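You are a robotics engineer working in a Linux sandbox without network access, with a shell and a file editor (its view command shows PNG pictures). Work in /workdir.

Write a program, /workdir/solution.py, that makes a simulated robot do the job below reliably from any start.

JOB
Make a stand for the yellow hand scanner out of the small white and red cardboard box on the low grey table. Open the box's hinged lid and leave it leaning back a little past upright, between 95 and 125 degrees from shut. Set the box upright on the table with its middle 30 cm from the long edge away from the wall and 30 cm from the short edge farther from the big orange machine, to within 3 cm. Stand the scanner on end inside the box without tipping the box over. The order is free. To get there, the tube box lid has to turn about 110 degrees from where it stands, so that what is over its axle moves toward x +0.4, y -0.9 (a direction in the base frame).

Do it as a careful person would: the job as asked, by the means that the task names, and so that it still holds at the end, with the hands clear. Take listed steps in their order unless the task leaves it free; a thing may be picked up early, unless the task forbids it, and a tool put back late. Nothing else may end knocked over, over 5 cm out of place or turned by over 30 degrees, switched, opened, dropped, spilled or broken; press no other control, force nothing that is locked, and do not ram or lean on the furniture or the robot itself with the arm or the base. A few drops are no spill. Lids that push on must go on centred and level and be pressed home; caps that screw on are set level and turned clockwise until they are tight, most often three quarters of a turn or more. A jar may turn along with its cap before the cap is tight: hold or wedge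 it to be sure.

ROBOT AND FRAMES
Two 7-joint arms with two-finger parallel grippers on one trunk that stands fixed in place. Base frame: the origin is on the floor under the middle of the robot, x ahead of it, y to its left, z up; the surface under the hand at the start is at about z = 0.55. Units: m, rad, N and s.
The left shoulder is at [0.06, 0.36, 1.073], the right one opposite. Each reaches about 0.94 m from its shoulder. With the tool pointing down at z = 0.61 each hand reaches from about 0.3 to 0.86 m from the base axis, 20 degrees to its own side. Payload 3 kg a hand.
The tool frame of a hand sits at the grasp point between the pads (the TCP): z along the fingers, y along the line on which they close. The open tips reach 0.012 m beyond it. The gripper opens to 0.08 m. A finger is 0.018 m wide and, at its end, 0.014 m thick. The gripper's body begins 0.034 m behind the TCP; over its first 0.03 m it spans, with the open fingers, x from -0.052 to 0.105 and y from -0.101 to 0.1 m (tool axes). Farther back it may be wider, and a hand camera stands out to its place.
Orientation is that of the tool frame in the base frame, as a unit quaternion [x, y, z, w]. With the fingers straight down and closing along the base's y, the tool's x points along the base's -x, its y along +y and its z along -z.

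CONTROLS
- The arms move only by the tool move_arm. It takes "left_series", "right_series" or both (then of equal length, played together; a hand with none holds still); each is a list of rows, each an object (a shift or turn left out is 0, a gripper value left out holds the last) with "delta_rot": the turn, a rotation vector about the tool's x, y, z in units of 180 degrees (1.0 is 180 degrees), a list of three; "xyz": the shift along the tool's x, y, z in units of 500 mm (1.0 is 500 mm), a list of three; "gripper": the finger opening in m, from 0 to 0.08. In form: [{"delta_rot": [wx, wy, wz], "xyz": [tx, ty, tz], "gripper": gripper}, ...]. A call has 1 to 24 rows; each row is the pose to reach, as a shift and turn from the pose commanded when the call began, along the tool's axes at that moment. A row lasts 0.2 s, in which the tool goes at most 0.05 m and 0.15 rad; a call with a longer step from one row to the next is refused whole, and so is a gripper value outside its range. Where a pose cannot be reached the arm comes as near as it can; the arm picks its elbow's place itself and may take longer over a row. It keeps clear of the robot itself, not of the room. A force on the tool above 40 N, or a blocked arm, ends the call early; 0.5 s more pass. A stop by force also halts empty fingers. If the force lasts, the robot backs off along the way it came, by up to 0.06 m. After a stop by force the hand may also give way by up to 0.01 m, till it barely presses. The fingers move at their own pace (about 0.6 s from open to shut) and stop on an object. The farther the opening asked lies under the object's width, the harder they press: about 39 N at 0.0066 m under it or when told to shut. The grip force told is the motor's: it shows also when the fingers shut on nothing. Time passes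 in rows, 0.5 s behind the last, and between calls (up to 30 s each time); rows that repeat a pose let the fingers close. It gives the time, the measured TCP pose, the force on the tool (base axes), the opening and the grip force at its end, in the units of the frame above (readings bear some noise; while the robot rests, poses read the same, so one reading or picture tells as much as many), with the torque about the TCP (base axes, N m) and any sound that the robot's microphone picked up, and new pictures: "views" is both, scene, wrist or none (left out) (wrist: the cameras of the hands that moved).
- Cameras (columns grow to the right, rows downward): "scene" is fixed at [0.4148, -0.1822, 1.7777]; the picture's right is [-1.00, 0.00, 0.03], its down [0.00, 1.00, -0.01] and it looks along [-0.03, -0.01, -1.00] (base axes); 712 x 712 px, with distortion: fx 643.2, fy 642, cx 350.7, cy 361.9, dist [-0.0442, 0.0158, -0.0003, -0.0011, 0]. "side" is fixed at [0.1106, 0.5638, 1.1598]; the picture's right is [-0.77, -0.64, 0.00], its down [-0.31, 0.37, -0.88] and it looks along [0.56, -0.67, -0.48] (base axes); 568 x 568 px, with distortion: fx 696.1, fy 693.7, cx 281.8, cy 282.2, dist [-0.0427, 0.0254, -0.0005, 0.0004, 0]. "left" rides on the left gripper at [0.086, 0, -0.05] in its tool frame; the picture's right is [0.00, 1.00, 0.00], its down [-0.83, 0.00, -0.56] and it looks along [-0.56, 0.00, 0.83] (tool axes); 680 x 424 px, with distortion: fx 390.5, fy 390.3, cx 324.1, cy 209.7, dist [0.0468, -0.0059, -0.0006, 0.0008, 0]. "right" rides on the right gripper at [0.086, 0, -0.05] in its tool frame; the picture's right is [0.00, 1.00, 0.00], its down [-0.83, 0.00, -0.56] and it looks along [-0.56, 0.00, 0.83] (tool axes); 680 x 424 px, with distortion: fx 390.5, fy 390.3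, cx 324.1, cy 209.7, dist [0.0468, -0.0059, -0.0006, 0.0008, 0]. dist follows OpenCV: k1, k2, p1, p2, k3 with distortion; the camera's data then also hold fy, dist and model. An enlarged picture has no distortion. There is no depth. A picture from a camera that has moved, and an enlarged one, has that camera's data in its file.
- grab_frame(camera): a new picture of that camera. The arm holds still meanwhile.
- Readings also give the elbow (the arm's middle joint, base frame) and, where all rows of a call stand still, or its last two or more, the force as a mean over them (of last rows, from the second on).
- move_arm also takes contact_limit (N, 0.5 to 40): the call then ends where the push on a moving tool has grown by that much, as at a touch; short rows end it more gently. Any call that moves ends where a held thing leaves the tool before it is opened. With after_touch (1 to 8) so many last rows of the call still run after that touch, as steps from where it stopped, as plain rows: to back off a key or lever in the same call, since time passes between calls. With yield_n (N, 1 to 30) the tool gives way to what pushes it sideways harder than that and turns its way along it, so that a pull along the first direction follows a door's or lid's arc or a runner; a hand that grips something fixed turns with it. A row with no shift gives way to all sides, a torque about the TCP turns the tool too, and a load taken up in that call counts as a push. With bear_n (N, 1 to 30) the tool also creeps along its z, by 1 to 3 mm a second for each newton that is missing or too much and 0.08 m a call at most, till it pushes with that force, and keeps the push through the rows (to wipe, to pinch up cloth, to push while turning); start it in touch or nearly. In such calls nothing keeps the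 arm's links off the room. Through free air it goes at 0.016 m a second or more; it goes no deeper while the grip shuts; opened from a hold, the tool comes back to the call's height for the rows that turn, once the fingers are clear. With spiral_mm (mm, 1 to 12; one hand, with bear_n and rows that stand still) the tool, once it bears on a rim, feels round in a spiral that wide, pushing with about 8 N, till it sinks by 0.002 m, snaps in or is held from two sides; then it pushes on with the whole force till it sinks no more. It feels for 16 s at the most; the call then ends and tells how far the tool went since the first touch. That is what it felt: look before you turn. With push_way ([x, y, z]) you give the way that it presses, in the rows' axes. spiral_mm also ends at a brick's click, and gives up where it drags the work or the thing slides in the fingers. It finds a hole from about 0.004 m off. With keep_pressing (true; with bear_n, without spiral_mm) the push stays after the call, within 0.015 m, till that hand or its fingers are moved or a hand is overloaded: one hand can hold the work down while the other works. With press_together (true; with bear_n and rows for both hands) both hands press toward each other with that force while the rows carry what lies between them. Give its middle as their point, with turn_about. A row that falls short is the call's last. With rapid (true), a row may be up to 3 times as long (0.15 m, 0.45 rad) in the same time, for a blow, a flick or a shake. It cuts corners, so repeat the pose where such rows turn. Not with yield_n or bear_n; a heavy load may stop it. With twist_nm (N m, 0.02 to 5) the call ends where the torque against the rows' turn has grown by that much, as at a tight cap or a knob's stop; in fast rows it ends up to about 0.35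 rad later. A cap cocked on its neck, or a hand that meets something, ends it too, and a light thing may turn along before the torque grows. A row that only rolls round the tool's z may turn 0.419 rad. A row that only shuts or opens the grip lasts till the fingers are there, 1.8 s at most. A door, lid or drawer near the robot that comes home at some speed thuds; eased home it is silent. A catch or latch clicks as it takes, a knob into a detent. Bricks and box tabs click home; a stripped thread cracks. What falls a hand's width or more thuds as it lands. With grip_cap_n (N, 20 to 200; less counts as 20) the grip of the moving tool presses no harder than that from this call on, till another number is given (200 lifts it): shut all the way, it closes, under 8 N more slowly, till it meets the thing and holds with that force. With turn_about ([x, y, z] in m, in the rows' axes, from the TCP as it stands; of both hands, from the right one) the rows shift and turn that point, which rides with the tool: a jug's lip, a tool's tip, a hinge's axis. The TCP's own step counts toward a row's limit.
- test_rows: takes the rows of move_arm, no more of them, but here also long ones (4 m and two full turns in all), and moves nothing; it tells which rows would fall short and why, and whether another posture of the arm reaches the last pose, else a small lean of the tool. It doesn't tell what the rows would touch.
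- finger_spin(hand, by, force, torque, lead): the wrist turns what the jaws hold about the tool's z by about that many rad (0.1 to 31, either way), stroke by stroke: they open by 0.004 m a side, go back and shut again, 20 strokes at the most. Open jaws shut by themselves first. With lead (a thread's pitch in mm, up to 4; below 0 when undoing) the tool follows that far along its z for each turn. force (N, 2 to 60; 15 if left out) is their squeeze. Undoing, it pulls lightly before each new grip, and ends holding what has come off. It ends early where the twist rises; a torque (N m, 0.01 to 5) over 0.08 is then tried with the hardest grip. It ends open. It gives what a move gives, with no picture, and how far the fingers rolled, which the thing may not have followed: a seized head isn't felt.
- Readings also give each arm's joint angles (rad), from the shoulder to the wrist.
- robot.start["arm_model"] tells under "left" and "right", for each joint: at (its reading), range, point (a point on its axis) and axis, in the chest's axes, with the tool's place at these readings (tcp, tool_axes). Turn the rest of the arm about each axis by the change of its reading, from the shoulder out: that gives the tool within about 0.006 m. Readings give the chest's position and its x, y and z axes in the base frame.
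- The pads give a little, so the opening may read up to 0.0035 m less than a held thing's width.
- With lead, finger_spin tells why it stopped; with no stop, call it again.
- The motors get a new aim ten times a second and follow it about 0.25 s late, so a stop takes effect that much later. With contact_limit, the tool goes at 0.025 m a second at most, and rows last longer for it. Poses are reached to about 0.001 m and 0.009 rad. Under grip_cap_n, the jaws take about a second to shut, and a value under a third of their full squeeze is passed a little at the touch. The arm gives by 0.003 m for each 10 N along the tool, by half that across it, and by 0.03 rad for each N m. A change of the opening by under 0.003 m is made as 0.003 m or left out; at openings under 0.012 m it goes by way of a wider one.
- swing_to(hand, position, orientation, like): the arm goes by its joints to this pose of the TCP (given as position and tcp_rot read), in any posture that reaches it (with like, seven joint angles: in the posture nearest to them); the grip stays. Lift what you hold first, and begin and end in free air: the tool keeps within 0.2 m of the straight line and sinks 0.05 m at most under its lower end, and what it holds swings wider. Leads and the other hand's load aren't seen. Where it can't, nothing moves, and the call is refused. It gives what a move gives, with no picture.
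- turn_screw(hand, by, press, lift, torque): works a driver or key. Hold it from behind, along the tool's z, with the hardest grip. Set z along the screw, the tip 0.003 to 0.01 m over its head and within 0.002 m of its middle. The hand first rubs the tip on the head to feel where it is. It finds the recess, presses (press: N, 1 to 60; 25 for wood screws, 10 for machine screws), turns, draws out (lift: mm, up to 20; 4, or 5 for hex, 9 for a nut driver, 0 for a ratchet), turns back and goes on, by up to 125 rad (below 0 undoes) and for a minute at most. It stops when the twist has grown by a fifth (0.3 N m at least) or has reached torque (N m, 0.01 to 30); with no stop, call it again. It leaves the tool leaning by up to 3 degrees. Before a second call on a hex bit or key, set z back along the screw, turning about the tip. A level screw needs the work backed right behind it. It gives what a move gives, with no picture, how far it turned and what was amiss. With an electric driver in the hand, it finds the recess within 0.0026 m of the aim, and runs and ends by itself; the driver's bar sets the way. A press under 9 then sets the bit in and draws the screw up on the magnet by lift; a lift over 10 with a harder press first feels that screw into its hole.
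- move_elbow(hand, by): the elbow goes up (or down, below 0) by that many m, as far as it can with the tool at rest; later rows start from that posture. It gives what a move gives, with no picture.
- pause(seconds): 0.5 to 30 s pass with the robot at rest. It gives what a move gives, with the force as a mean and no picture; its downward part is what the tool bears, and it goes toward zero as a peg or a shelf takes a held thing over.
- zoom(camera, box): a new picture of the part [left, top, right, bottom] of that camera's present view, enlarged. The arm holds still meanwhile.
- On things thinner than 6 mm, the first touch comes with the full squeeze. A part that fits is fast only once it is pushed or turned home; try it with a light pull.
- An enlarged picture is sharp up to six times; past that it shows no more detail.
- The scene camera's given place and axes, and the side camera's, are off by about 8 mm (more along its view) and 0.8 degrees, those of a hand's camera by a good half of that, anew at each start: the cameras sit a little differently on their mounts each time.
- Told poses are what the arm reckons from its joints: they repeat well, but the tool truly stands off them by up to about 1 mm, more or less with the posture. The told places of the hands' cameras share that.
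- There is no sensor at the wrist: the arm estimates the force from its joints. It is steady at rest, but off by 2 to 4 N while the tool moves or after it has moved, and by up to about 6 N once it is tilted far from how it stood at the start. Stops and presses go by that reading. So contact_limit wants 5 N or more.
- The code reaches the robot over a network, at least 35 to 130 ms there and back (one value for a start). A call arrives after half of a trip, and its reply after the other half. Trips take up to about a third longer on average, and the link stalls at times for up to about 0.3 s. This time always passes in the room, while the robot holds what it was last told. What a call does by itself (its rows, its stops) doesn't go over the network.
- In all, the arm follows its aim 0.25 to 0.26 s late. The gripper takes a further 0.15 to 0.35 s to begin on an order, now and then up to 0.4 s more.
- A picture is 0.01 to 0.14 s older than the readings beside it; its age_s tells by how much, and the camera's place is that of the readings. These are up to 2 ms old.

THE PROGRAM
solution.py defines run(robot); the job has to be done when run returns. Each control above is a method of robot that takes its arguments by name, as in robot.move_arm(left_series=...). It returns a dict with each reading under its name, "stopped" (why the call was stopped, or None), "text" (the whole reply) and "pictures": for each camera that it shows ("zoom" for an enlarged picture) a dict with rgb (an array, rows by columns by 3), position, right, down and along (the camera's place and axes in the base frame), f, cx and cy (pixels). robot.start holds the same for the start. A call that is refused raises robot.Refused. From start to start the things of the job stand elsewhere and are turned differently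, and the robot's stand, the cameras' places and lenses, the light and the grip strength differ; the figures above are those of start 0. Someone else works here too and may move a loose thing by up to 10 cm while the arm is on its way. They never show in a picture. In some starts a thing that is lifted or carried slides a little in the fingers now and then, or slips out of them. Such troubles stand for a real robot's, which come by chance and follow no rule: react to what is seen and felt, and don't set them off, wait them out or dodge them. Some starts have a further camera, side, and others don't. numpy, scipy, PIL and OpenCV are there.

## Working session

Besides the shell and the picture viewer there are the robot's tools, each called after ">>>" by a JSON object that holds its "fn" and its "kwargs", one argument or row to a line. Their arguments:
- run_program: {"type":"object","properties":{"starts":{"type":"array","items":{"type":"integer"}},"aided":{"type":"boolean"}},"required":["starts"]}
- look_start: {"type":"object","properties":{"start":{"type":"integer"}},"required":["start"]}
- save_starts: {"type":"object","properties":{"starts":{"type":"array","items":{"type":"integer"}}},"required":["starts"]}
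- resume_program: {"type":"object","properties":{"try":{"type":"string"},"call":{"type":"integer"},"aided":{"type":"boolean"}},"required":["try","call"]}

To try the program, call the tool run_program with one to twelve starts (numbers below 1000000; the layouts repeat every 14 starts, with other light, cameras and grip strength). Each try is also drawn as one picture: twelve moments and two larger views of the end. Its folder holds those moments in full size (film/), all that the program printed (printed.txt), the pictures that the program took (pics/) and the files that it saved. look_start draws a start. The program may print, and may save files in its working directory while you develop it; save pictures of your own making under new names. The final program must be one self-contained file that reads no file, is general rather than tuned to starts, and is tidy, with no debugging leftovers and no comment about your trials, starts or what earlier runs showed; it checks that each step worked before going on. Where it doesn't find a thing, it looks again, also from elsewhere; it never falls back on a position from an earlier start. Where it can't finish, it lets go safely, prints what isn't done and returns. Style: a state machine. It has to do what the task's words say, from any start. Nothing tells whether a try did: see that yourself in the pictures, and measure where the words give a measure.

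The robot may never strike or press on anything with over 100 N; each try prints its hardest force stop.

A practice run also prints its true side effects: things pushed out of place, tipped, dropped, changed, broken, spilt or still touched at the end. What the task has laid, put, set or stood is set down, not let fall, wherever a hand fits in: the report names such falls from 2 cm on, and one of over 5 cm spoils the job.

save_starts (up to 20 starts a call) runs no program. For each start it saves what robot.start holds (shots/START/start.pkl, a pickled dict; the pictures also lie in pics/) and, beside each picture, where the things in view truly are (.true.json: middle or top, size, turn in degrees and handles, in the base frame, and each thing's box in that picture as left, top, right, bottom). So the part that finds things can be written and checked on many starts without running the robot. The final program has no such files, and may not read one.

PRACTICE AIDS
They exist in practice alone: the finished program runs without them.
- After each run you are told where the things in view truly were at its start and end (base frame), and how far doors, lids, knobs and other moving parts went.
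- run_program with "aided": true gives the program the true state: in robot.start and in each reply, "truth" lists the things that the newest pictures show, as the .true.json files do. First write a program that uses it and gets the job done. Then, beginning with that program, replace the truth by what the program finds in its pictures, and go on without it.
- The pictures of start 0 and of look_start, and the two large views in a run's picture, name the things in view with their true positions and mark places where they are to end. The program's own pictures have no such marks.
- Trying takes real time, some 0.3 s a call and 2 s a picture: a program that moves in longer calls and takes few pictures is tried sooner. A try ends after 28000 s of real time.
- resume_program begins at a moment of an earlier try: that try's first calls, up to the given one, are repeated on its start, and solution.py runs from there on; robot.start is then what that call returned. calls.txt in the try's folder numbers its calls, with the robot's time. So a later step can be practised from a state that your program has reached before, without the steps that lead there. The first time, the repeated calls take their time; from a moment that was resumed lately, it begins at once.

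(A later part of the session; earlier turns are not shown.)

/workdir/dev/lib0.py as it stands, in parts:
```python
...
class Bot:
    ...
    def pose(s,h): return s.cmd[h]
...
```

View /workdir/view/m.png

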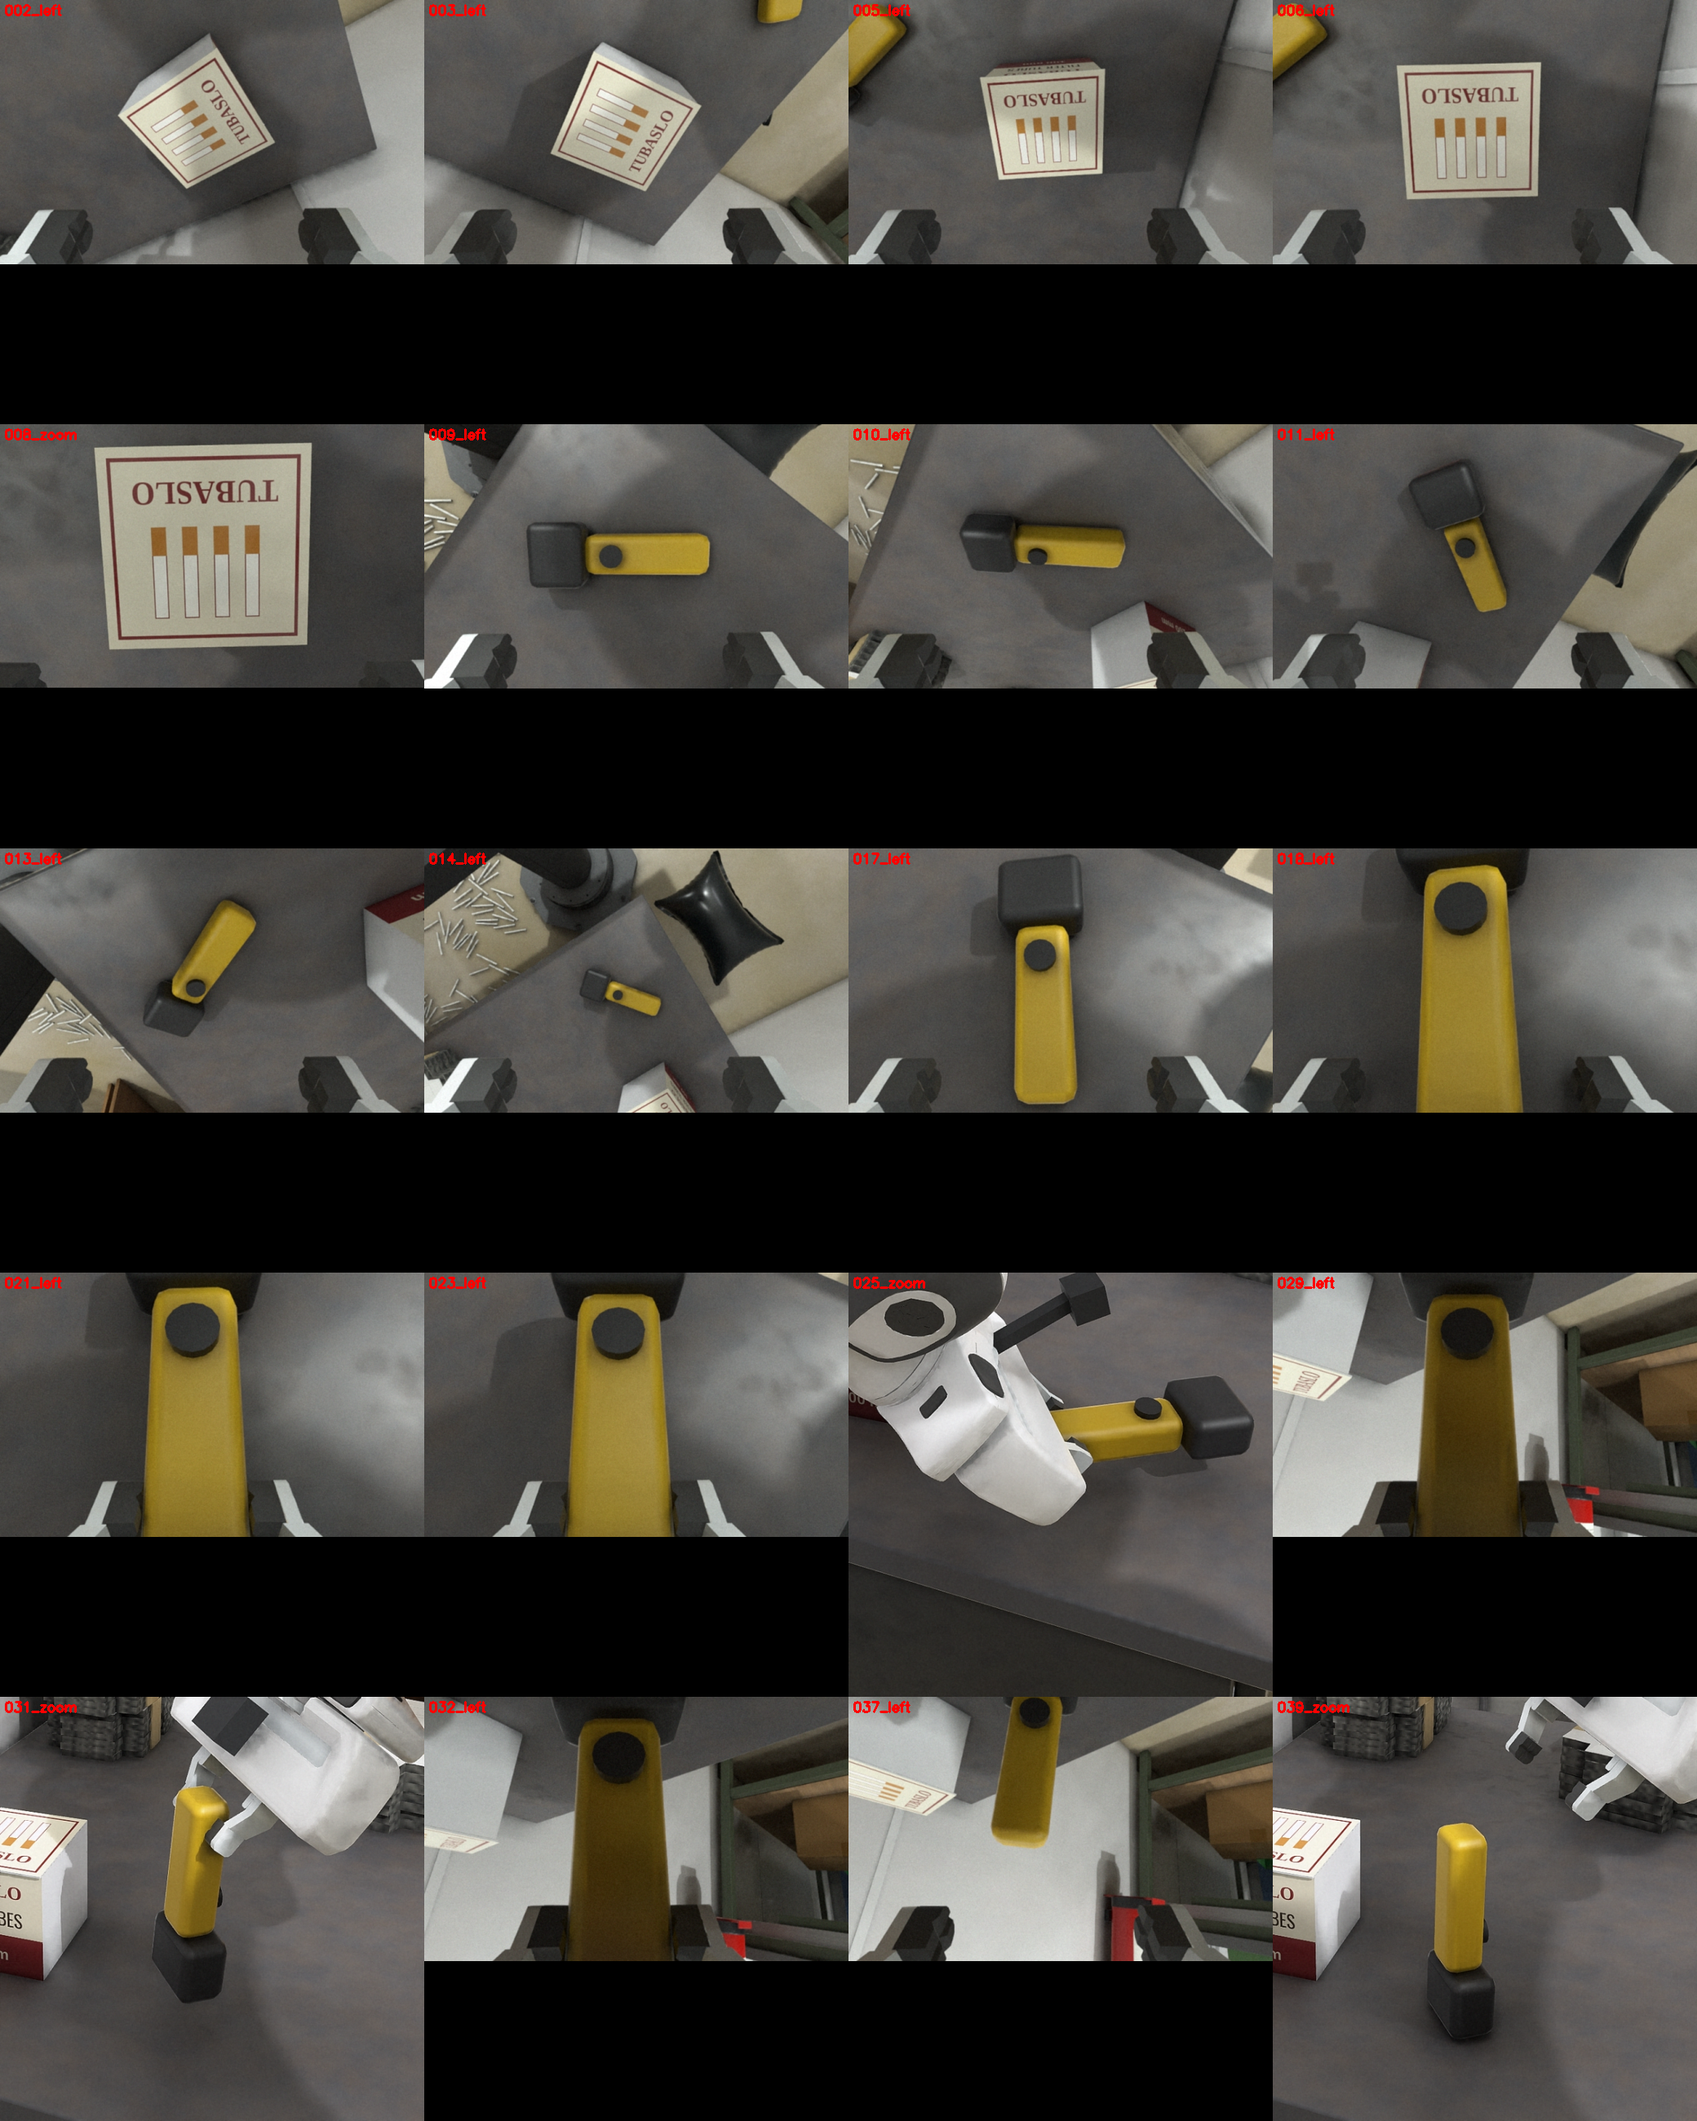

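```bash
cd /workdir; cat > dev/meas1.py <<'EOF'
import pickle,numpy as np,cv2
from PIL import Image
D=pickle.load(open('runs/005_start10/data4.pkl','rb'))
pic=[d for d in D if d[0]=='lidzoom'][0][1]
im=pic['rgb']; g=cv2.cvtColor(im,cv2.COLOR_RGB2GRAY).astype(np.float32)
m=(g>120).astype(np.uint8); cs,_=cv2.findContours(m,cv2.RETR_EXTERNAL,cv2.CHAIN_APPROX_NONE); c=max(cs,key=cv2.contourArea)
q=cv2.approxPolyDP(c,10,True)[:,0].astype(np.float32); print(q)
from scipy.ndimage import map_coordinates
lines=[]
for i in range(4):
    a,b=q[i],q[(i+1)%4]; d=(b-a)/np.linalg.norm(b-a); n=np.array([-d[1],d[0]]); pts=[]
    for t in np.linspace(.1,.9,40):
        s=np.linspace(-5,5,101); P=a+(b-a)*t+s[:,None]*n; v=map_coordinates(g,[P[:,1],P[:,0]],order=1)
        mid=(v[:10].mean()+v[-10:].mean())/2; k=np.argmin(abs(v-mid)); pts.append(P[k])
    vx,vy,x,y=cv2.fitLine(np.float32(pts),cv2.DIST_L2,0,.01,.01).ravel(); lines.append(np.cross([x,y,1],[x+vx,y+vy,1]))
Q=np.array([np.cross(lines[i-1],lines[i]) for i in range(4)]); Q=Q[:,:2]/Q[:,2:]; print(Q)
rays=((Q[:,0]-pic['cx'])/pic['f'])[:,None]*pic['right']+((Q[:,1]-pic['cy'])/pic['f'])[:,None]*pic['down']+pic['along']
W=pic['position']+rays*((0.6475-pic['position'][2])/rays[:,2])[:,None]; print(W,W.mean(0),np.linalg.norm(W-np.roll(W,1,0),axis=1))
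o=np.argsort(np.arctan2(*(Q-Q.mean(0)).T[::-1])); Q=Q[o]  # tl,tr,br,bl in image
N=1000
Hm=cv2.getPerspectiveTransform(np.float32(Q),np.float32([[N,N],[0,N],[0,0],[N,0]])-0.5)
T=cv2.warpPerspective(im,Hm,(N,N),flags=cv2.INTER_CUBIC); Image.fromarray(T).save('view/lidtex.png')
def edges(v,thr):
    b=v<thr; return np.flatnonzero(b[1:]!=b[:-1])+1
G=T[...,1].astype(float); B=T[...,2].astype(float)
print('row 550',edges(G[540:560].mean(0),115)); print('row300',edges(G[280:320].mean(0),140)); print('col120',edges(G[:,110:130].mean(1),115)); print('col tube',edges(G[:,275:295].mean(1),130), edges(B[:,275:295].mean(1),150))
for n,(y,x) in dict(cream=(400,120),white=(300,285),orange=(550,285),frame=(400,54)).items(): print(n,T[y-2:y+3,x-2:x+3].mean((0,1)))
print('text rows',edges(G[:,150:850].mean(1),150)); print('text cols',edges(G[720:830].mean(0),152)); print(T[722:835,150:850].mean((0,1)))
EOF
python3 dev/meas1.py
```

```text
[[499.  30.]
 [151.  38.]
 [175. 360.]
 [491. 352.]]
[[499.26895642  29.31239134]
 [150.61188354  36.98981796]
 [174.81904603 360.64175952]
 [491.78672201 353.10435546]]
[[ 0.72742597  0.02518568  0.6475    ]
 [ 0.61273325  0.01761265  0.6475    ]
 [ 0.6201596  -0.0966055   0.6475    ]
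 [ 0.73520391 -0.08830088  0.6475    ]] [ 0.67388068 -0.03552701  0.6475    ] [0.11375279 0.11494247 0.11445933 0.11534366]
row 550 [ 49  66 241 310 390 460 540 611 690 759 934 951]
row300 [  1  48  68 239 246 305 313 386 394 456 463 537 544 606 613 687 694 754
 761 932 952 999]
col120 [  1  50  69 932 950]
col tube [  1  49  70 157 164 481 621 733 834 931 950] [166 478 626 691 692 731 836 929 953 998]
cream [172.44 171.24 152.  ]
white [176.6  178.12 165.44]
orange [138.04  92.    43.76]
frame [87.72 40.72 36.84]
text rows [  2  48  71 157 165 481 620 732 834 930 951 999]
text cols [  1  48  68 156 159 186 213 240 244 261 289 326 340 365 393 396 443 462
 541 561 626 647 674 718 723 740 771 806 837 932 952 999]
[150.75178255 133.37178255 118.69213654]
```

View /workdir/view/lidtex.png

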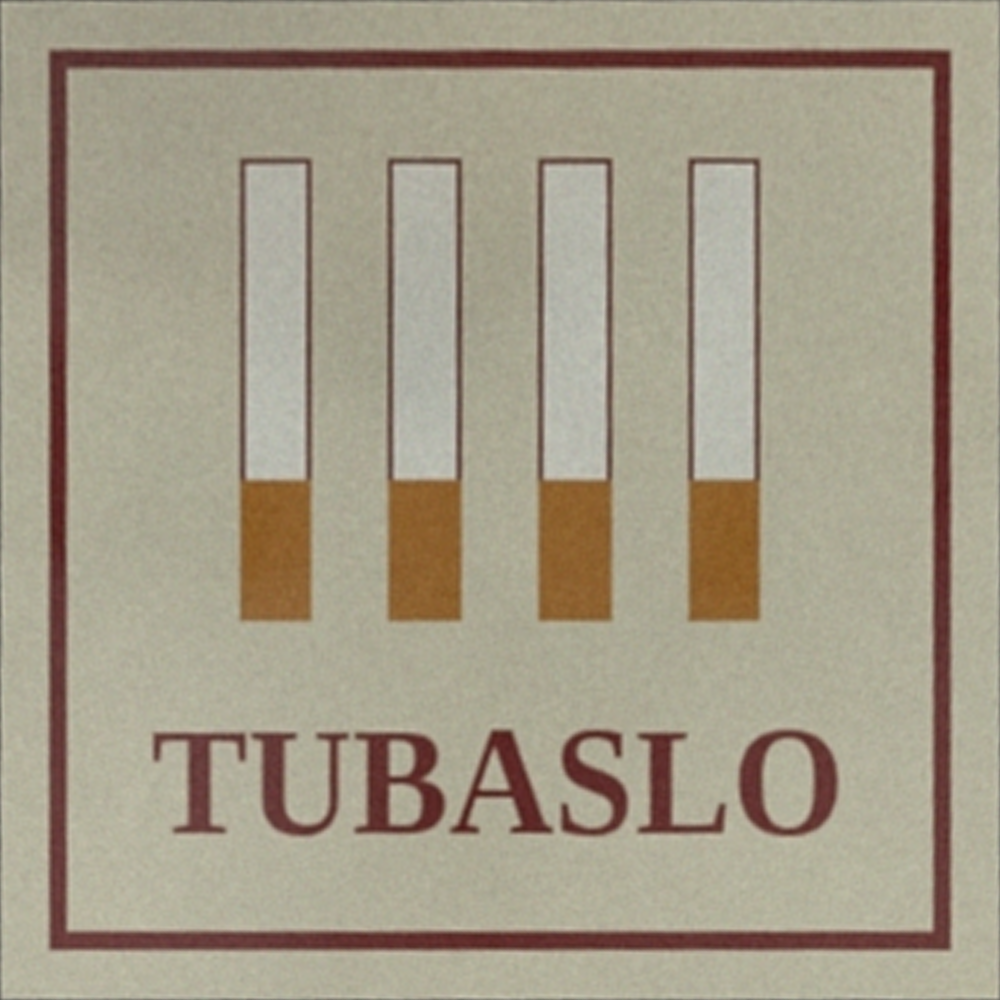

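>>> {"fn": "save_starts", "kwargs": {
  "starts": [20,21,22,23,24,25,26,27,28,29,30,31,32,33,34,35,36,37,38,39]
}}

```text
shots/20: start.pkl, pics/000_scene.true.json, pics/000_right.true.json, pics/000_left.true.json, pics/000_side.true.json
shots/21: start.pkl, pics/000_scene.true.json, pics/000_right.true.json, pics/000_left.true.json, pics/000_side.true.json
shots/22: start.pkl, pics/000_scene.true.json, pics/000_right.true.json, pics/000_left.true.json, pics/000_side.true.json
shots/23: start.pkl, pics/000_scene.true.json, pics/000_right.true.json, pics/000_left.true.json, pics/000_side.true.json
shots/24: start.pkl, pics/000_scene.true.json, pics/000_right.true.json, pics/000_left.true.json, pics/000_side.true.json
shots/25: start.pkl, pics/000_scene.true.json, pics/000_right.true.json, pics/000_left.true.json, pics/000_side.true.json
shots/26: start.pkl, pics/000_scene.true.json, pics/000_right.true.json, pics/000_left.true.json, pics/000_side.true.json
shots/27: start.pkl, pics/000_scene.true.json, pics/000_right.true.json, pics/000_left.true.json, pics/000_side.true.json
shots/28: start.pkl, pics/000_scene.true.json, pics/000_right.true.json, pics/000_left.true.json, pics/000_side.true.json
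shots/29: start.pkl, pics/000_scene.true.json, pics/000_right.true.json, pics/000_left.true.json, pics/000_side.true.json
shots/30: start.pkl, pics/000_scene.true.json, pics/000_right.true.json, pics/000_left.true.json, pics/000_side.true.json
shots/31: start.pkl, pics/000_scene.true.json, pics/000_right.true.json, pics/000_left.true.json, pics/000_side.true.json
shots/32: start.pkl, pics/000_scene.true.json, pics/000_right.true.json, pics/000_left.true.json, pics/000_side.true.json
shots/33: start.pkl, pics/000_scene.true.json, pics/000_right.true.json, pics/000_left.true.json, pics/000_side.true.json
shots/34: start.pkl, pics/000_scene.true.json, pics/000_right.true.json, pics/000_left.true.json, pics/000_side.true.json
shots/35: start.pkl, pics/000_scene.true.json, pics/000_right.true.json, pics/000_left.true.json, pics/000_side.true.json
shots/36: start.pkl, pics/000_scene.true.json, pics/000_right.true.json, pics/000_left.true.json, pics/000_side.true.json
shots/37: start.pkl, pics/000_scene.true.json, pics/000_right.true.json, pics/000_left.true.json, pics/000_side.true.json
shots/38: start.pkl, pics/000_scene.true.json, pics/000_right.true.json, pics/000_left.true.json, pics/000_side.true.json
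shots/39: start.pkl, pics/000_scene.true.json, pics/000_right.true.json, pics/000_left.true.json, pics/000_side.true.json
```

>>> {"fn": "save_starts", "kwargs": {
  "starts": [40,41,42,43,44,45,46,47,48,49,50,51,52,53,54,55,56,57,58,59]
}}

```text
shots/40: start.pkl, pics/000_scene.true.json, pics/000_right.true.json, pics/000_left.true.json, pics/000_side.true.json
shots/41: start.pkl, pics/000_scene.true.json, pics/000_right.true.json, pics/000_left.true.json, pics/000_side.true.json
shots/42: start.pkl, pics/000_scene.true.json, pics/000_right.true.json, pics/000_left.true.json, pics/000_side.true.json
shots/43: start.pkl, pics/000_scene.true.json, pics/000_right.true.json, pics/000_left.true.json, pics/000_side.true.json
shots/44: start.pkl, pics/000_scene.true.json, pics/000_right.true.json, pics/000_left.true.json, pics/000_side.true.json
shots/45: start.pkl, pics/000_scene.true.json, pics/000_right.true.json, pics/000_left.true.json, pics/000_side.true.json
shots/46: start.pkl, pics/000_scene.true.json, pics/000_right.true.json, pics/000_left.true.json, pics/000_side.true.json
shots/47: start.pkl, pics/000_scene.true.json, pics/000_right.true.json, pics/000_left.true.json, pics/000_side.true.json
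shots/48: start.pkl, pics/000_scene.true.json, pics/000_right.true.json, pics/000_left.true.json, pics/000_side.true.json
shots/49: start.pkl, pics/000_scene.true.json, pics/000_right.true.json, pics/000_left.true.json, pics/000_side.true.json
shots/50: start.pkl, pics/000_scene.true.json, pics/000_right.true.json, pics/000_left.true.json, pics/000_side.true.json
shots/51: start.pkl, pics/000_scene.true.json, pics/000_right.true.json, pics/000_left.true.json, pics/000_side.true.json
shots/52: start.pkl, pics/000_scene.true.json, pics/000_right.true.json, pics/000_left.true.json, pics/000_side.true.json
shots/53: start.pkl, pics/000_scene.true.json, pics/000_right.true.json, pics/000_left.true.json, pics/000_side.true.json
shots/54: start.pkl, pics/000_scene.true.json, pics/000_right.true.json, pics/000_left.true.json, pics/000_side.true.json
shots/55: start.pkl, pics/000_scene.true.json, pics/000_right.true.json, pics/000_left.true.json, pics/000_side.true.json
shots/56: start.pkl, pics/000_scene.true.json, pics/000_right.true.json, pics/000_left.true.json, pics/000_side.true.json
shots/57: start.pkl, pics/000_scene.true.json, pics/000_right.true.json, pics/000_left.true.json, pics/000_side.true.json
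shots/58: start.pkl, pics/000_scene.true.json, pics/000_right.true.json, pics/000_left.true.json, pics/000_side.true.json
shots/59: start.pkl, pics/000_scene.true.json, pics/000_right.true.json, pics/000_left.true.json, pics/000_side.true.json
```

```bash
cd /workdir; mkdir -p src; cat > src/a_head.py <<'EOF'
"""Make a stand for the hand scanner out of the tube box.

A state machine looks at the table, decides what is still to do and does it:
it lifts the lid by its lip, carries the box by one wall to its place, and
stands the scanner on its head inside. Each step is checked with the cameras.
"""

from dataclasses import dataclass, replace
from itertools import product

import cv2
import numpy as np
from scipy.optimize import least_squares
from scipy.spatial.transform import Rotation

DEG = np.pi / 180
UP = np.array([0.0, 0.0, 1.0])

# What the job asks for.
GOAL_FROM_EDGES = 0.30
LID_GOAL = 110 * DEG

# Sizes of the things, in m.
TABLE_Z = 0.55
TABLE_DEPTH, TABLE_LENGTH = 0.60, 0.86
BOX_WIDTH, BOX_DEPTH, BOX_HEIGHT, CARD = 0.112, 0.108, 0.095, 0.0025
LID_LENGTH = 0.111
RIM_Z = TABLE_Z + BOX_HEIGHT
SCANNER_LENGTH = 0.16


# --------------------------------------------------------------------------
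# Geometry
# --------------------------------------------------------------------------

def unit(v):
    return np.asarray(v, float) / np.linalg.norm(v)


def heading(angle):
    return np.array([np.cos(angle), np.sin(angle), 0.0])


def azimuth(v):
    return np.arctan2(v[1], v[0])


def wrap(angle):
    return (angle + np.pi) % (2 * np.pi) - np.pi


def turn(vector):
    return Rotation.from_rotvec(vector).as_matrix()


def turn_vector(matrix):
    return Rotation.from_matrix(matrix).as_rotvec()


@dataclass(frozen=True)
class Pose:
    """A place and three axes (columns); `a @ b` is b carried by a."""

    p: np.ndarray
    R: np.ndarray

    def __matmul__(self, other):
        return Pose(self.p + self.R @ other.p, self.R @ other.R)

    def inverse(self):
        return Pose(-self.R.T @ self.p, self.R.T)

    def carry(self, points):
        return np.asarray(points) @ self.R.T + self.p

    def local(self, points):
        return (np.asarray(points) - self.p) @ self.R

    def shifted(self, shift):
        return Pose(self.p + shift, self.R)

    def nudged(self, six):
        """Shifted and turned along its own axes."""
        return self @ Pose(np.asarray(six[:3], float), turn(six[3:]))

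    def gap(self, other):
        return np.linalg.norm(other.p - self.p), np.linalg.norm(turn_vector(self.R.T @ other.R))


EOF
cat > src/b_things.py <<'EOF'
# --------------------------------------------------------------------------
# The things
# --------------------------------------------------------------------------

@dataclass(frozen=True)
class Box:
    """The upright box: its middle, the way its printed front faces, and its lid's angle."""

    x: float
    y: float
    facing: float
    lid: float

    @property
    def foot(self):
        """At the middle of its bottom, with x out of the front."""
        return Pose(np.array([self.x, self.y, TABLE_Z]), turn(UP * self.facing))

    def lid_at(self, angle):
        """On the hinge, with x along the lid toward its lip and z out of its top."""
        return self.foot.nudged([-BOX_DEPTH / 2, 0, BOX_HEIGHT, 0, -angle, 0])

    def plus(self, four):
        return Box(*(np.array([self.x, self.y, self.facing, self.lid]) + four))


def rounded_block(middle, half, radius):
    """Points whose hull is a block with rounded edges."""
    ways = np.array([unit(w) for w in product((0, 1), repeat=3) if any(w)])
    corner = np.array(half) - radius + radius * ways
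    return np.vstack([corner * signs for signs in product((-1, 1), repeat=3)]) + middle


# The scanner's frame lies at its middle: x toward the head, z out of the button's side.
HANDLE_MIDDLE, HANDLE_HALF = np.array([-0.025, 0, -0.004]), (0.055, 0.019, 0.014)
HEAD_MIDDLE, HEAD_HALF = np.array([0.055, 0, 0]), (0.025, 0.030, 0.018)
HANDLE = rounded_block(HANDLE_MIDDLE, HANDLE_HALF, 0.007)
HEAD = rounded_block(HEAD_MIDDLE, HEAD_HALF, 0.008)
BUTTON = np.array([[0.005, 0, z] + 0.010 * heading(a * DEG)
                   for z in (0.010, 0.017) for a in range(0, 360, 30)])


EOF
cat > src/c_vision.py <<'EOF'
# --------------------------------------------------------------------------
# Vision
# --------------------------------------------------------------------------

class View:
    """An undistorted picture and the pose of its camera."""

    def __init__(self, picture, mount=np.zeros(6)):
        self.focal = np.array([picture["f"], picture.get("fy", picture["f"])])
        self.centre = np.array([picture["cx"], picture["cy"]])
        lens = np.array([[self.focal[0], 0, self.centre[0]],
                         [0, self.focal[1], self.centre[1]], [0, 0, 1]])
        rgb = np.asarray(picture["rgb"], np.float32)
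        self.size = np.array(rgb.shape[1::-1])
        maps = cv2.initUndistortRectifyMap(lens, np.array(picture.get("dist", [0.0] * 5), float),
                                           None, lens, tuple(self.size), cv2.CV_32FC1)
        self.rgb = cv2.remap(rgb, *maps, cv2.INTER_LINEAR, borderMode=cv2.BORDER_REPLICATE)
        axes = np.column_stack([picture[k] for k in ("right", "down", "along")])
        self.told = Pose(np.array(picture["position"], float), turn(turn_vector(axes)))
        self.remount(mount)

    def remount(self, mount):
        """Correct the told pose by how the camera truly sits on its mount."""
        self.pose = self.told.nudged(mount)

    def pixels(self, points):
        local = self.pose.local(points)
        return local[..., :2] / np.maximum(local[..., 2:], 0.01) * self.focal + self.centre

    def shows(self, pixels, border=4):
        return np.all((pixels > border) & (pixels < self.size - 1 - border), axis=-1)

    def on_level(self, pixels, z):
        """Where the rays through these pixels meet the height z."""
        flat = (np.asarray(pixels) - self.centre) / self.focal
        rays = np.concatenate([flat, np.ones_like(flat[..., :1])], -1) @ self.pose.R.T
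        return self.pose.p + rays * (z - self.pose.p[2]) / np.minimum(rays[..., 2:], -0.01)

    def scale(self, point):
        """Pixels to the metre at that point."""
        return self.focal[0] / max(self.pose.local(point)[2], 0.05)


def blur(image, sigma):
    return cv2.GaussianBlur(image, (0, 0), sigma)


def sample(image, pixels):
    return cv2.remap(image, pixels.astype(np.float32), None, cv2.INTER_LINEAR,
                     borderMode=cv2.BORDER_REPLICATE)


def draw_print(n=500):
    """The print on both faces of the lid: a frame, four tubes and the name under them."""
    cream, red, white, orange = (215, 213, 190), (110, 50, 46), (220, 222, 206), (172, 115, 55)
    patches = [(0.05, 0.05, 0.95, 0.95, red), (0.067, 0.067, 0.933, 0.933, cream),
               (0.16, 0.732, 0.836, 0.835, (170, 143, 128))]
    for left in (0.24, 0.39, 0.54, 0.69):
        patches += [(left, 0.157, left + 0.07, 0.48, red),
                    (left + 0.006, 0.164, left + 0.064, 0.48, white),
                    (left, 0.48, left + 0.07, 0.62, orange)]
    image = np.full((n, n, 3), cream, np.float32)
    for left, top, right, bottom, colour in patches:
        image[round(top * n):round(bottom * n), round(left * n):round(right * n)] = colour
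    return image


PRINT = draw_print()


def print_points(box, eye, n):
    """An n by n grid over that face of the lid which is turned to the eye."""
    lid = box.lid_at(box.lid)
    across, down = np.meshgrid(*2 * [(np.arange(n) + 0.5) / n])
    outer = lid.local(eye)[2] > 0
    return lid.carry(np.dstack([(down if outer else 1 - down) * LID_LENGTH,
                                (across - 0.5) * BOX_WIDTH, np.full((n, n), CARD * outer)]))


def light_and_warmth(rgb):
    """Two channels in which a shadow or a colour cast is a mere offset."""
    log = np.log(rgb + 12)
    return np.dstack([log[..., 1], 2 * (log[..., 0] - log[..., 2])])


def print_pattern(patch, sigma):
    """The detail in a patch of the lid's size, free of shading."""
    return light_and_warmth(blur(patch, sigma)) - light_and_warmth(blur(patch, 4 * sigma))


def print_errors(view, box, sigma, n=64):
    """How the picture differs from the print of a lid that stands so; 0 where it is out of view."""
    pixels = view.pixels(print_points(box, view.pose.p, n))
    shown = view.shows(pixels, 0)[..., None]
    seen = print_pattern(sample(view.rgb, pixels), sigma) * shown
    drawn = print_pattern(cv2.resize(PRINT, (n, n), interpolation=cv2.INTER_AREA), sigma)
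    seen *= np.sqrt(np.mean((drawn * shown) ** 2) / (np.mean(seen ** 2) + 1e-9))
    return ((seen - drawn)[::2, ::2] / drawn.std()).ravel()


def print_match(view, box):
    """1 for a perfect likeness, about 0 for none."""
    return 1 - np.mean(print_errors(view, box, 1.5) ** 2) / 2


def minimise(errors, steps, loss_scale, loss="soft_l1"):
    """The change, in multiples of about `steps`, that makes the errors least."""
    steps = np.asarray(steps, float)

    def slopes(x):
        return np.column_stack([errors((x + d) * steps) - errors((x - d) * steps)
                                for d in 0.25 * np.eye(len(steps))]) / 0.5

    return steps * least_squares(lambda x: errors(x * steps), np.zeros(len(steps)), slopes,
                                 loss=loss, f_scale=loss_scale, max_nfev=20, ftol=1e-4).x


def fit_box(view, box, lid_known):
    free = np.eye(4)[:3 if lid_known else 4]
    for sigma in (3.0, 1.5):
        change = minimise(lambda x: print_errors(view, box.plus(x @ free), sigma),
                          free @ [0.001, 0.001, 0.02, 0.02], 1.0)
        box = box.plus(change @ free)
    return box


def find_box(view, around, reach, facings, lids, n=12):
    """Seek the lid's print with the box within `reach` of a point: the best box and its match."""
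    steps = np.arange(-reach, reach + 0.001, 0.006)
    places = np.array([[around[0] + x, around[1] + y, 0] for x in steps for y in steps])
    places = places[view.shows(view.pixels(places + UP * RIM_Z), -60)]
    if not len(places):
        return None, 0.0
    image = light_and_warmth(blur(view.rgb, 0.003 * view.scale(places.mean(0) + UP * RIM_Z)))
    drawn = light_and_warmth(cv2.resize(blur(PRINT, 6), (n, n), interpolation=cv2.INTER_AREA))
    drawn = drawn[1:-1, 1:-1].reshape(-1, 2)
    drawn = unit((drawn - drawn.mean(0)).ravel())
    shifts = (places @ view.pose.R).astype(np.float32)[:, None]
    guesses = []
    for facing, lid in product(facings, lids):
        box = Box(0, 0, facing, lid)
        grid = print_points(box, view.pose.p - places.mean(0), n)[1:-1, 1:-1].reshape(-1, 3)
        local = shifts + view.pose.local(grid).astype(np.float32)
        pixels = local[..., :2] / np.maximum(local[..., 2:], 0.01) * view.focal + view.centre
        seen = sample(image, pixels)
        seen = (seen - seen.mean(1, keepdims=True)).reshape(len(places), -1)
        score = seen @ drawn / (np.linalg.norm(seen, axis=1) + 1.0)
        best = score.argmax()
        guesses.append((score[best], box.plus([*places[best, :2], 0, 0])))
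    guesses.sort(key=lambda guess: -guess[0])
    boxes = [fit_box(view, box, len(lids) == 1) for _, box in guesses[:4]]
    box = max(boxes, key=lambda b: print_match(view, b))
    return box, print_match(view, box)


def fit_mount(views, box):
    """How a hand's camera sits on its mount, from several views of the shut box."""
    mount = np.zeros(6)
    for sigma in (3.0, 1.2):
        def errors(x):
            for view in views:
                view.remount(mount + x[:6])
            moved = box.plus([*x[6:], 0])
            usual = (mount + x[:6]) / np.repeat([0.005, 0.008], 3)
            return np.concatenate([print_errors(v, moved, sigma) for v in views] + [usual])

        change = minimise(errors, [0.001] * 3 + [0.004] * 3 + [0.001, 0.001, 0.02], 1.0)
        mount, box = mount + change[:6], box.plus([*change[6:], 0])
    for view in views:
        view.remount(mount)
    return mount, box


EOF
cat > dev/common.py <<'EOF'
import pickle,json,glob,time,sys
import numpy as np
from PIL import Image
np.set_printoptions(precision=4,suppress=True,linewidth=200)
def load_src(ns,parts='abcdefghij'):
    code=''.join(open(f).read() for f in sorted(glob.glob('/workdir/src/*.py')) if f.split('/')[-1][0] in parts)
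    open('/tmp/_all.py','w').write(code)
    exec(compile(code,'/tmp/_all.py','exec'),ns)
def truth_of(i):
    th={}
    for k in (i%14,i%14+14,i%14+28,i%14+42,i):
        for f in sorted(glob.glob(f'/workdir/shots/{k}/pics/*.true.json')):
            for t in json.load(open(f))['things']: th[t['name']]=t
    return th
def start_of(i): return pickle.load(open(f'/workdir/shots/{i}/start.pkl','rb'))
def pic_of(path):
    p={k:np.array(v) if isinstance(v,list) else v for k,v in json.load(open(path[:-4]+'.json')).items()}
    p['rgb']=np.array(Image.open(path).convert('RGB')); return p
EOF
cat > dev/t_box.py <<'EOF'
from common import *
load_src(globals())
D=pickle.load(open('runs/005_start10/data4.pkl','rb'))
views=[View(d[1]) for d in D if d[0]=='lid']
for v in views:
    t=time.time(); b,m=find_box(v,[0.65,-0.05],0.12,np.arange(0,360,12)*DEG,[0]); print(b,m,time.time()-t)
for sel in ([0,1,2,3],[0,1,2],[1,2],[0,3]):
    t=time.time(); mount,b2=fit_mount([views[k] for k in sel],b); print(mount*1000,b2,[print_match(views[k],b2) for k in sel],time.time()-t)
mount,b2=fit_mount(views,b); np.save('dev/mount10.npy',mount)
v=View(pic_of('runs/003_start10/pics/041_left.png'),mount)
t=time.time(); b,m=find_box(v,[0.65,-0.05],0.12,np.arange(0,360,15)*DEG,np.arange(0,151,15)*DEG); print(b,b.facing/DEG,b.lid/DEG,m,time.time()-t)
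for i in range(0,60):
    st=start_of(i); th=truth_of(i); v=View(st['pictures']['scene'])
    t=time.time(); b,m=find_box(v,[0.55,-0.1],0.4,np.arange(0,360,12)*DEG,[0]); tb=th['tube box']
    print(i,np.round((np.array([b.x,b.y])-tb['centre'][:2])*1000),round(wrap(b.facing-(tb['yaw']-90)*DEG)/DEG,1),round(m,2),round(time.time()-t,1))
EOF
python3 dev/t_box.py
```

```text
Box(x=np.float64(0.6733178564157983), y=np.float64(-0.04125270787389427), facing=np.float64(1.6377220524513274), lid=np.float64(0.0)) 0.9451719 1.2693085670471191
Box(x=np.float64(0.6778307854672343), y=np.float64(-0.044165216425742775), facing=np.float64(1.6388058611839404), lid=np.float64(0.0)) 0.9391577 1.5506575107574463
Box(x=np.float64(0.6734593110267952), y=np.float64(-0.03667755777648929), facing=np.float64(1.6382634298034635), lid=np.float64(0.0)) 0.9393805 1.2655079364776611
Box(x=np.float64(0.6744411357100504), y=np.float64(-0.03616342091628106), facing=np.float64(1.6395946044479661), lid=np.float64(0.0)) 0.92853755 1.2013778686523438
[-1.3131  5.8259  6.0033 14.322  22.4296 -2.6949] Box(x=np.float64(0.6777889573425827), y=np.float64(-0.03915113920993214), facing=np.float64(1.6440322939891456), lid=np.float64(0.0)) [np.float32(0.97095126), np.float32(0.9747917), np.float32(0.9724349), np.float32(0.9777844)] 2.72591495513916
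[ 1.3609  3.4672  6.4727  4.9238 11.5048  0.9207] Box(x=np.float64(0.6777353879337913), y=np.float64(-0.039187006107310914), facing=np.float64(1.638585740548942), lid=np.float64(0.0)) [np.float32(0.9703379), np.float32(0.9749149), np.float32(0.9734664)] 2.3857767581939697
[1.9406 3.2545 6.6403 4.1856 9.2137 5.2938] Box(x=np.float64(0.6777334514040702), y=np.float64(-0.039273051662761876), facing=np.float64(1.6333292183519288), lid=np.float64(0.0)) [np.float32(0.9750595), np.float32(0.9736885)] 1.3956058025360107
[ 1.1082  4.3575  6.486   6.1194 12.9043  1.6987] Box(x=np.float64(0.6783394134355935), y=np.float64(-0.03921901112836187), facing=np.float64(1.638163750604407), lid=np.float64(0.0)) [np.float32(0.97178644), np.float32(0.97869885)] 1.6093111038208008
Box(x=np.float64(0.6798052227845753), y=np.float64(-0.05438210028855004), facing=np.float64(1.6488409105511888), lid=np.float64(1.7459489504612138)) 94.4716252630908 100.03550610672319 0.96523476 4.0354814529418945
0 [-15. -14.] 1.0 0.96 4.7
1 [24.  1.] -0.5 0.97 4.1
2 [ 9. -1.] -0.3 0.96 4.3
3 [ 9. -1.] 0.7 0.97 4.3
4 [-17.  -9.] -0.3 0.96 4.5
5 [ 9. -8.] 0.6 0.97 4.4
6 [ -2. -13.] 1.1 0.97 4.4
7 [-18.  12.] -0.2 0.91 4.8
8 [4. 6.] 0.1 0.98 4.2
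9 [-2. -4.] 0.2 0.97 4.4
10 [1. 7.] 0.5 0.98 4.2
11 [-2. -6.] -0.8 0.95 4.2
12 [8. 1.] 0.2 0.98 4.4
13 [1. 3.] -0.9 0.98 4.5
14 [-2.  1.] 0.8 0.93 4.4
15 [-13.   4.] 0.1 0.98 4.4
16 [ 7. -7.] -1.2 0.97 5.0
17 [-4. -2.] -1.2 0.97 5.9
18 [3. 4.] -0.3 0.98 5.7
19 [14. 12.] -0.6 0.93 5.3
20 [12. -5.] 0.6 0.97 4.6
21 [-8. 17.] -0.3 0.96 5.1
22 [-13.  -6.] -0.2 0.98 4.5
23 [-8. -3.] -0.7 0.97 5.4
24 [-2.  7.] -0.8 0.98 5.5
25 [ 1. 13.] -0.0 0.97 5.3
26 [11.  8.] -0.1 0.98 5.5
27 [  9. -16.] -0.1 0.98 4.8
28 [-11.  -0.] 1.7 0.95 5.0
29 [-10.   9.] 0.1 0.96 6.5
30 [4. 4.] -0.4 0.93 5.5
31 [1. 3.] 0.0 0.96 4.9
32 [6. 6.] 1.8 0.98 4.4
33 [-5. 17.] 0.5 0.98 5.5
34 [  2. -17.] 1.7 0.98 5.3
35 [-3. -3.] 0.2 0.97 4.7
36 [ 3. -8.] -0.5 0.98 4.8
37 [  9. -14.] 0.4 0.97 6.2
38 [11. 15.] 0.1 0.95 4.9
39 [ 0. 12.] 0.5 0.97 4.8
40 [-7.  3.] 1.7 0.97 5.3
41 [-10.  -2.] 0.3 0.96 5.0
42 [-0. 18.] 0.8 0.97 4.7
43 [-2.  9.] 0.6 0.97 4.8
44 [ 3. 15.] -0.9 0.97 5.6
45 [-4. -9.] 0.0 0.98 5.5
46 [ -0. -10.] 0.6 0.97 4.5
47 [-10.  10.] 0.6 0.9 4.9
48 [-21.   4.] 1.4 0.98 5.8
49 [ 20. -10.] 0.6 0.97 5.0
50 [-6.  2.] -0.2 0.97 4.6
51 [  3. -11.] 0.3 0.98 4.9
52 [ -1. -11.] -0.7 0.97 5.3
53 [ 1. -2.] -0.3 0.97 4.9
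54 [ 1. -4.] -0.7 0.97 4.8
55 [-12.  -4.] -0.1 0.97 5.4
56 [ 1. -2.] -0.6 0.98 4.3
57 [-7. -6.] 0.1 0.98 4.8
58 [3. 6.] -0.2 0.96 5.3
59 [6. 6.] 0.0 0.97 5.0
```

```bash
cd /workdir; ls src dev runs; cat > src/d_vision2.py <<'EOF'
def outline(pixels):
    """The sides of the hull round these pixels, as outward normals and offsets."""
    hull = pixels[cv2.convexHull(pixels.astype(np.float32), returnPoints=False)[:, 0]]
    sides = np.roll(hull, -1, 0) - hull
    normals = sides[:, ::-1] * [1, -1] / (np.linalg.norm(sides, axis=1, keepdims=True) + 1e-9)
    return normals, (normals * hull).sum(1)


def outside(view, points, pixels):
    """How far each pixel lies outside the outline of the points (below 0: inside)."""
    normals, offsets = outline(view.pixels(points))
    return (pixels @ normals.T - offsets).max(1)


def yellow_patches(view):
    """The masks of all that has the handle's colour."""
    red, green, blue = np.moveaxis(blur(view.rgb, 0.7), 2, 0)
    yellow = ((green - blue) / (green + blue + 12) > 0.36) & (red > green) & (red < 1.7 * green)
    yellow = cv2.morphologyEx(yellow.astype(np.uint8), cv2.MORPH_OPEN, np.ones((3, 3)))
    count, labels, stats, _ = cv2.connectedComponentsWithStats(yellow)
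    return [labels == k for k in range(1, count) if stats[k, cv2.CC_STAT_AREA] > 150]


def border_of(view, mask):
    contours, _ = cv2.findContours(mask.astype(np.uint8), cv2.RETR_LIST, cv2.CHAIN_APPROX_NONE)
    pixels = np.vstack([c[:, 0] for c in contours]).astype(float)
    pixels = pixels[view.shows(pixels, 10)]
    return pixels[::len(pixels) // 250 + 1]


def border_errors(view, border, scanner):
    """How far, in m, the yellow's border lies from where that scanner would have it."""
    eye = scanner.local(view.pose.p)
    off = outside(view, scanner.carry(HANDLE), border)
    if eye[2] > BUTTON[:, 2].min():
        off = np.maximum(off, -outside(view, scanner.carry(BUTTON), border))
    if eye[0] > HEAD[:, 0].min():
        off = np.maximum(off, -outside(view, scanner.carry(HEAD), border))
    return off / view.scale(scanner.p)


def fit_scanner(sights, scanner, moves):
    """Fit the scanner to (view, border) pairs by the six-vectors in `moves`, in its own axes."""
    for loss_scale in (0.004, 0.001):
        def errors(x):
            moved = scanner.nudged(x @ moves)
            return np.concatenate([border_errors(*sight, moved) for sight in sights]) / loss_scale

        scanner = scanner.nudged(minimise(errors, np.ones(len(moves)), 1.0, "cauchy") @ moves)
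    return scanner


def painted(view, points):
    mask = np.zeros(view.rgb.shape[:2], np.uint8)
    hull = cv2.convexHull(np.clip(view.pixels(points), -5000, 5000).round().astype(np.int32))
    return cv2.fillConvexPoly(mask, hull, 1) > 0


def scanner_match(view, mask, scanner):
    """How well the yellow covers the handle, with a dark head where the head should be."""
    handle, head = painted(view, scanner.carry(HANDLE)), painted(view, scanner.carry(HEAD))
    eye = scanner.local(view.pose.p)
    if eye[2] > BUTTON[:, 2].min():
        handle &= ~painted(view, scanner.carry(BUTTON))
    if eye[0] > HEAD[:, 0].min():
        handle &= ~head
    overlap = (handle & mask).sum() / (handle | mask).sum()
    head &= ~mask
    mirrored = painted(view, scanner.carry(HEAD - [0.16, 0, 0])) & ~mask
    if min(head.sum(), mirrored.sum()) < 30:
        return overlap
    contrast = np.log((np.median(view.rgb[mirrored]) + 5) / (np.median(view.rgb[head]) + 5))
    return overlap + np.clip(0.1 * contrast, -0.03, 0.03)


def resting(axes, handle_place):
    """The scanner with these axes on the table, its handle's middle over that place."""
    middle = np.array([*(handle_place - axes @ HANDLE_MIDDLE)[:2], TABLE_Z])
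    return Pose(middle - UP * (HEAD @ axes[2]).min(), axes)


def table_moves(scanner):
    """Sliding and turning on the table, as six-vectors in the scanner's axes."""
    moves = np.zeros((3, 6))
    moves[:2, :3], moves[2, 3:] = 0.001 * scanner.R[:2], 0.02 * scanner.R[2]
    return moves


def find_scanner(view, around, reach):
    """Seek the scanner on the table, whichever side is up: the best pose and its match."""
    best, best_match = None, 0.0
    for mask in yellow_patches(view):
        pixels = np.argwhere(mask)[:, ::-1]
        spots = view.on_level(pixels, TABLE_Z + 0.02)[:, :2]
        middle = spots.mean(0)
        spread, ways = np.linalg.eigh(np.cov(spots.T))
        border = border_of(view, mask)
        if (np.linalg.norm(middle - around[:2]) > reach or len(border) < 30
                or not 0.006 < np.sqrt(spread[0]) < 0.03):
            continue
        along = azimuth(ways[:, 1])
        guesses = [resting(turn(UP * (along + end)) @ turn([roll * DEG, 0, 0]), [*middle, 0])
                   for roll in (0, 90, 180, 270) for end in (0, np.pi)]
        high = view.on_level(pixels.mean(0), TABLE_Z + 0.105)
        guesses += [resting(turn(UP * yaw * DEG) @ turn([0, 90 * DEG, 0]), high)
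                    for yaw in range(0, 360, 90)]
        for guess in guesses:
            scanner = fit_scanner([(view, border)], guess, table_moves(guess))
            match = scanner_match(view, mask, scanner) + 0.02 * (scanner.R[2, 2] > 0.9)
            if match > best_match:
                best, best_match = scanner, match
    return best, best_match


EOF
cat > dev/t_sc.py <<'EOF'
from common import *
load_src(globals())
D=pickle.load(open('runs/005_start10/data4.pkl','rb'))
views=[View(d[1]) for d in D if d[0]=='lid']
mount,b=fit_mount(views[:3],Box(0.677,-0.039,1.64,0)); np.save('dev/mount10.npy',mount)
S=[]; ims=[]
for d in D:
    if d[0] in('sc','table','pre','at'):
        v=View(d[1],mount); t=time.time(); s,m=find_scanner(v,np.array([0.45,0]),0.2)
        print(d[0],s.p,azimuth(s.R[:,0])/DEG,s.R[2],m,time.time()-t)
        mask=max(yellow_patches(v),key=np.sum); S.append((v,border_of(v,mask)))
        im=v.rgb.astype(np.uint8).copy()
        for P in (HANDLE,HEAD,BUTTON): cv2.polylines(im,[cv2.convexHull((v.pixels(s.carry(P))*16).astype(np.int32))],True,(0,255,255),1,cv2.LINE_AA,4)
        for p in S[-1][1].astype(int): im[p[1],p[0]]=(255,0,0)
        ims.append(im)
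Image.fromarray(np.vstack([np.hstack(ims[:3]),np.hstack(ims[3:6])])).save('view/m.png')
s0=Pose(np.array([0.446,0.013,0.568]),turn(UP*-141*DEG))
def setp(x):
    global HANDLE,BUTTON
    HANDLE=rounded_block(np.array([-0.025,0,-0.004+x[3]]),np.array([0.055,0.019,0.014])+x[4:7],0.007+x[7])
    BUTTON=np.array([[0.005+x[8],0,z]+(0.010+x[9])*heading(a*DEG) for z in (0.010+x[3]+x[6],0.017+x[10]) for a in range(0,360,30)])
    return s0.nudged([x[0],x[1],0,0,0,x[2]*20])
x=minimise(lambda x:(lambda s:np.concatenate([border_errors(v,b,s) for v,b in S[:4]+S[5:6]]))(setp(x))/0.0005,[0.001]*11,1.0,'cauchy')
print(x*1000)
EOF
python3 dev/t_sc.py
```

```text
dev:
common.py
exp1.py
exp2.py
exp3.py
exp4.py
kin0.py
lib0.py
meas1.py
mont.py
mount10.npy
ov.py
t_box.py

runs:
002_start10
003_start10
004_start10
005_start10

src:
a_head.py
b_things.py
c_vision.py
sc [0.4442 0.0125 0.568 ] -140.666490826622 [0. 0. 1.] 0.8924961646640728 0.23147964477539062
sc [0.4462 0.0102 0.568 ] -140.51319787322413 [0. 0. 1.] 0.9373336612318628 0.32305145263671875
sc [0.4485 0.0117 0.568 ] -141.82637427841826 [0. 0. 1.] 0.8773035158712701 0.27460479736328125
sc [0.4449 0.0097 0.568 ] -141.0280720261954 [0. 0. 1.] 0.9466737827899212 0.30754876136779785
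table [0.4464 0.0109 0.568 ] -141.44334539467798 [0. 0. 1.] 0.8344153786230808 0.2492353916168213
pre [0.4476 0.0101 0.568 ] -140.9740990446056 [0. 0. 1.] 0.8552600703070821 0.3210489749908447
at [0.4466 0.0118 0.568 ] -141.7652947365514 [0. 0. 1.] 0.8926939259898586 0.24186444282531738
[ 1.7371  1.001   0.2052  0.0243 -0.8225 -2.6234  0.3142 -1.7006 -1.0465  1.4044 -0.5136]
```

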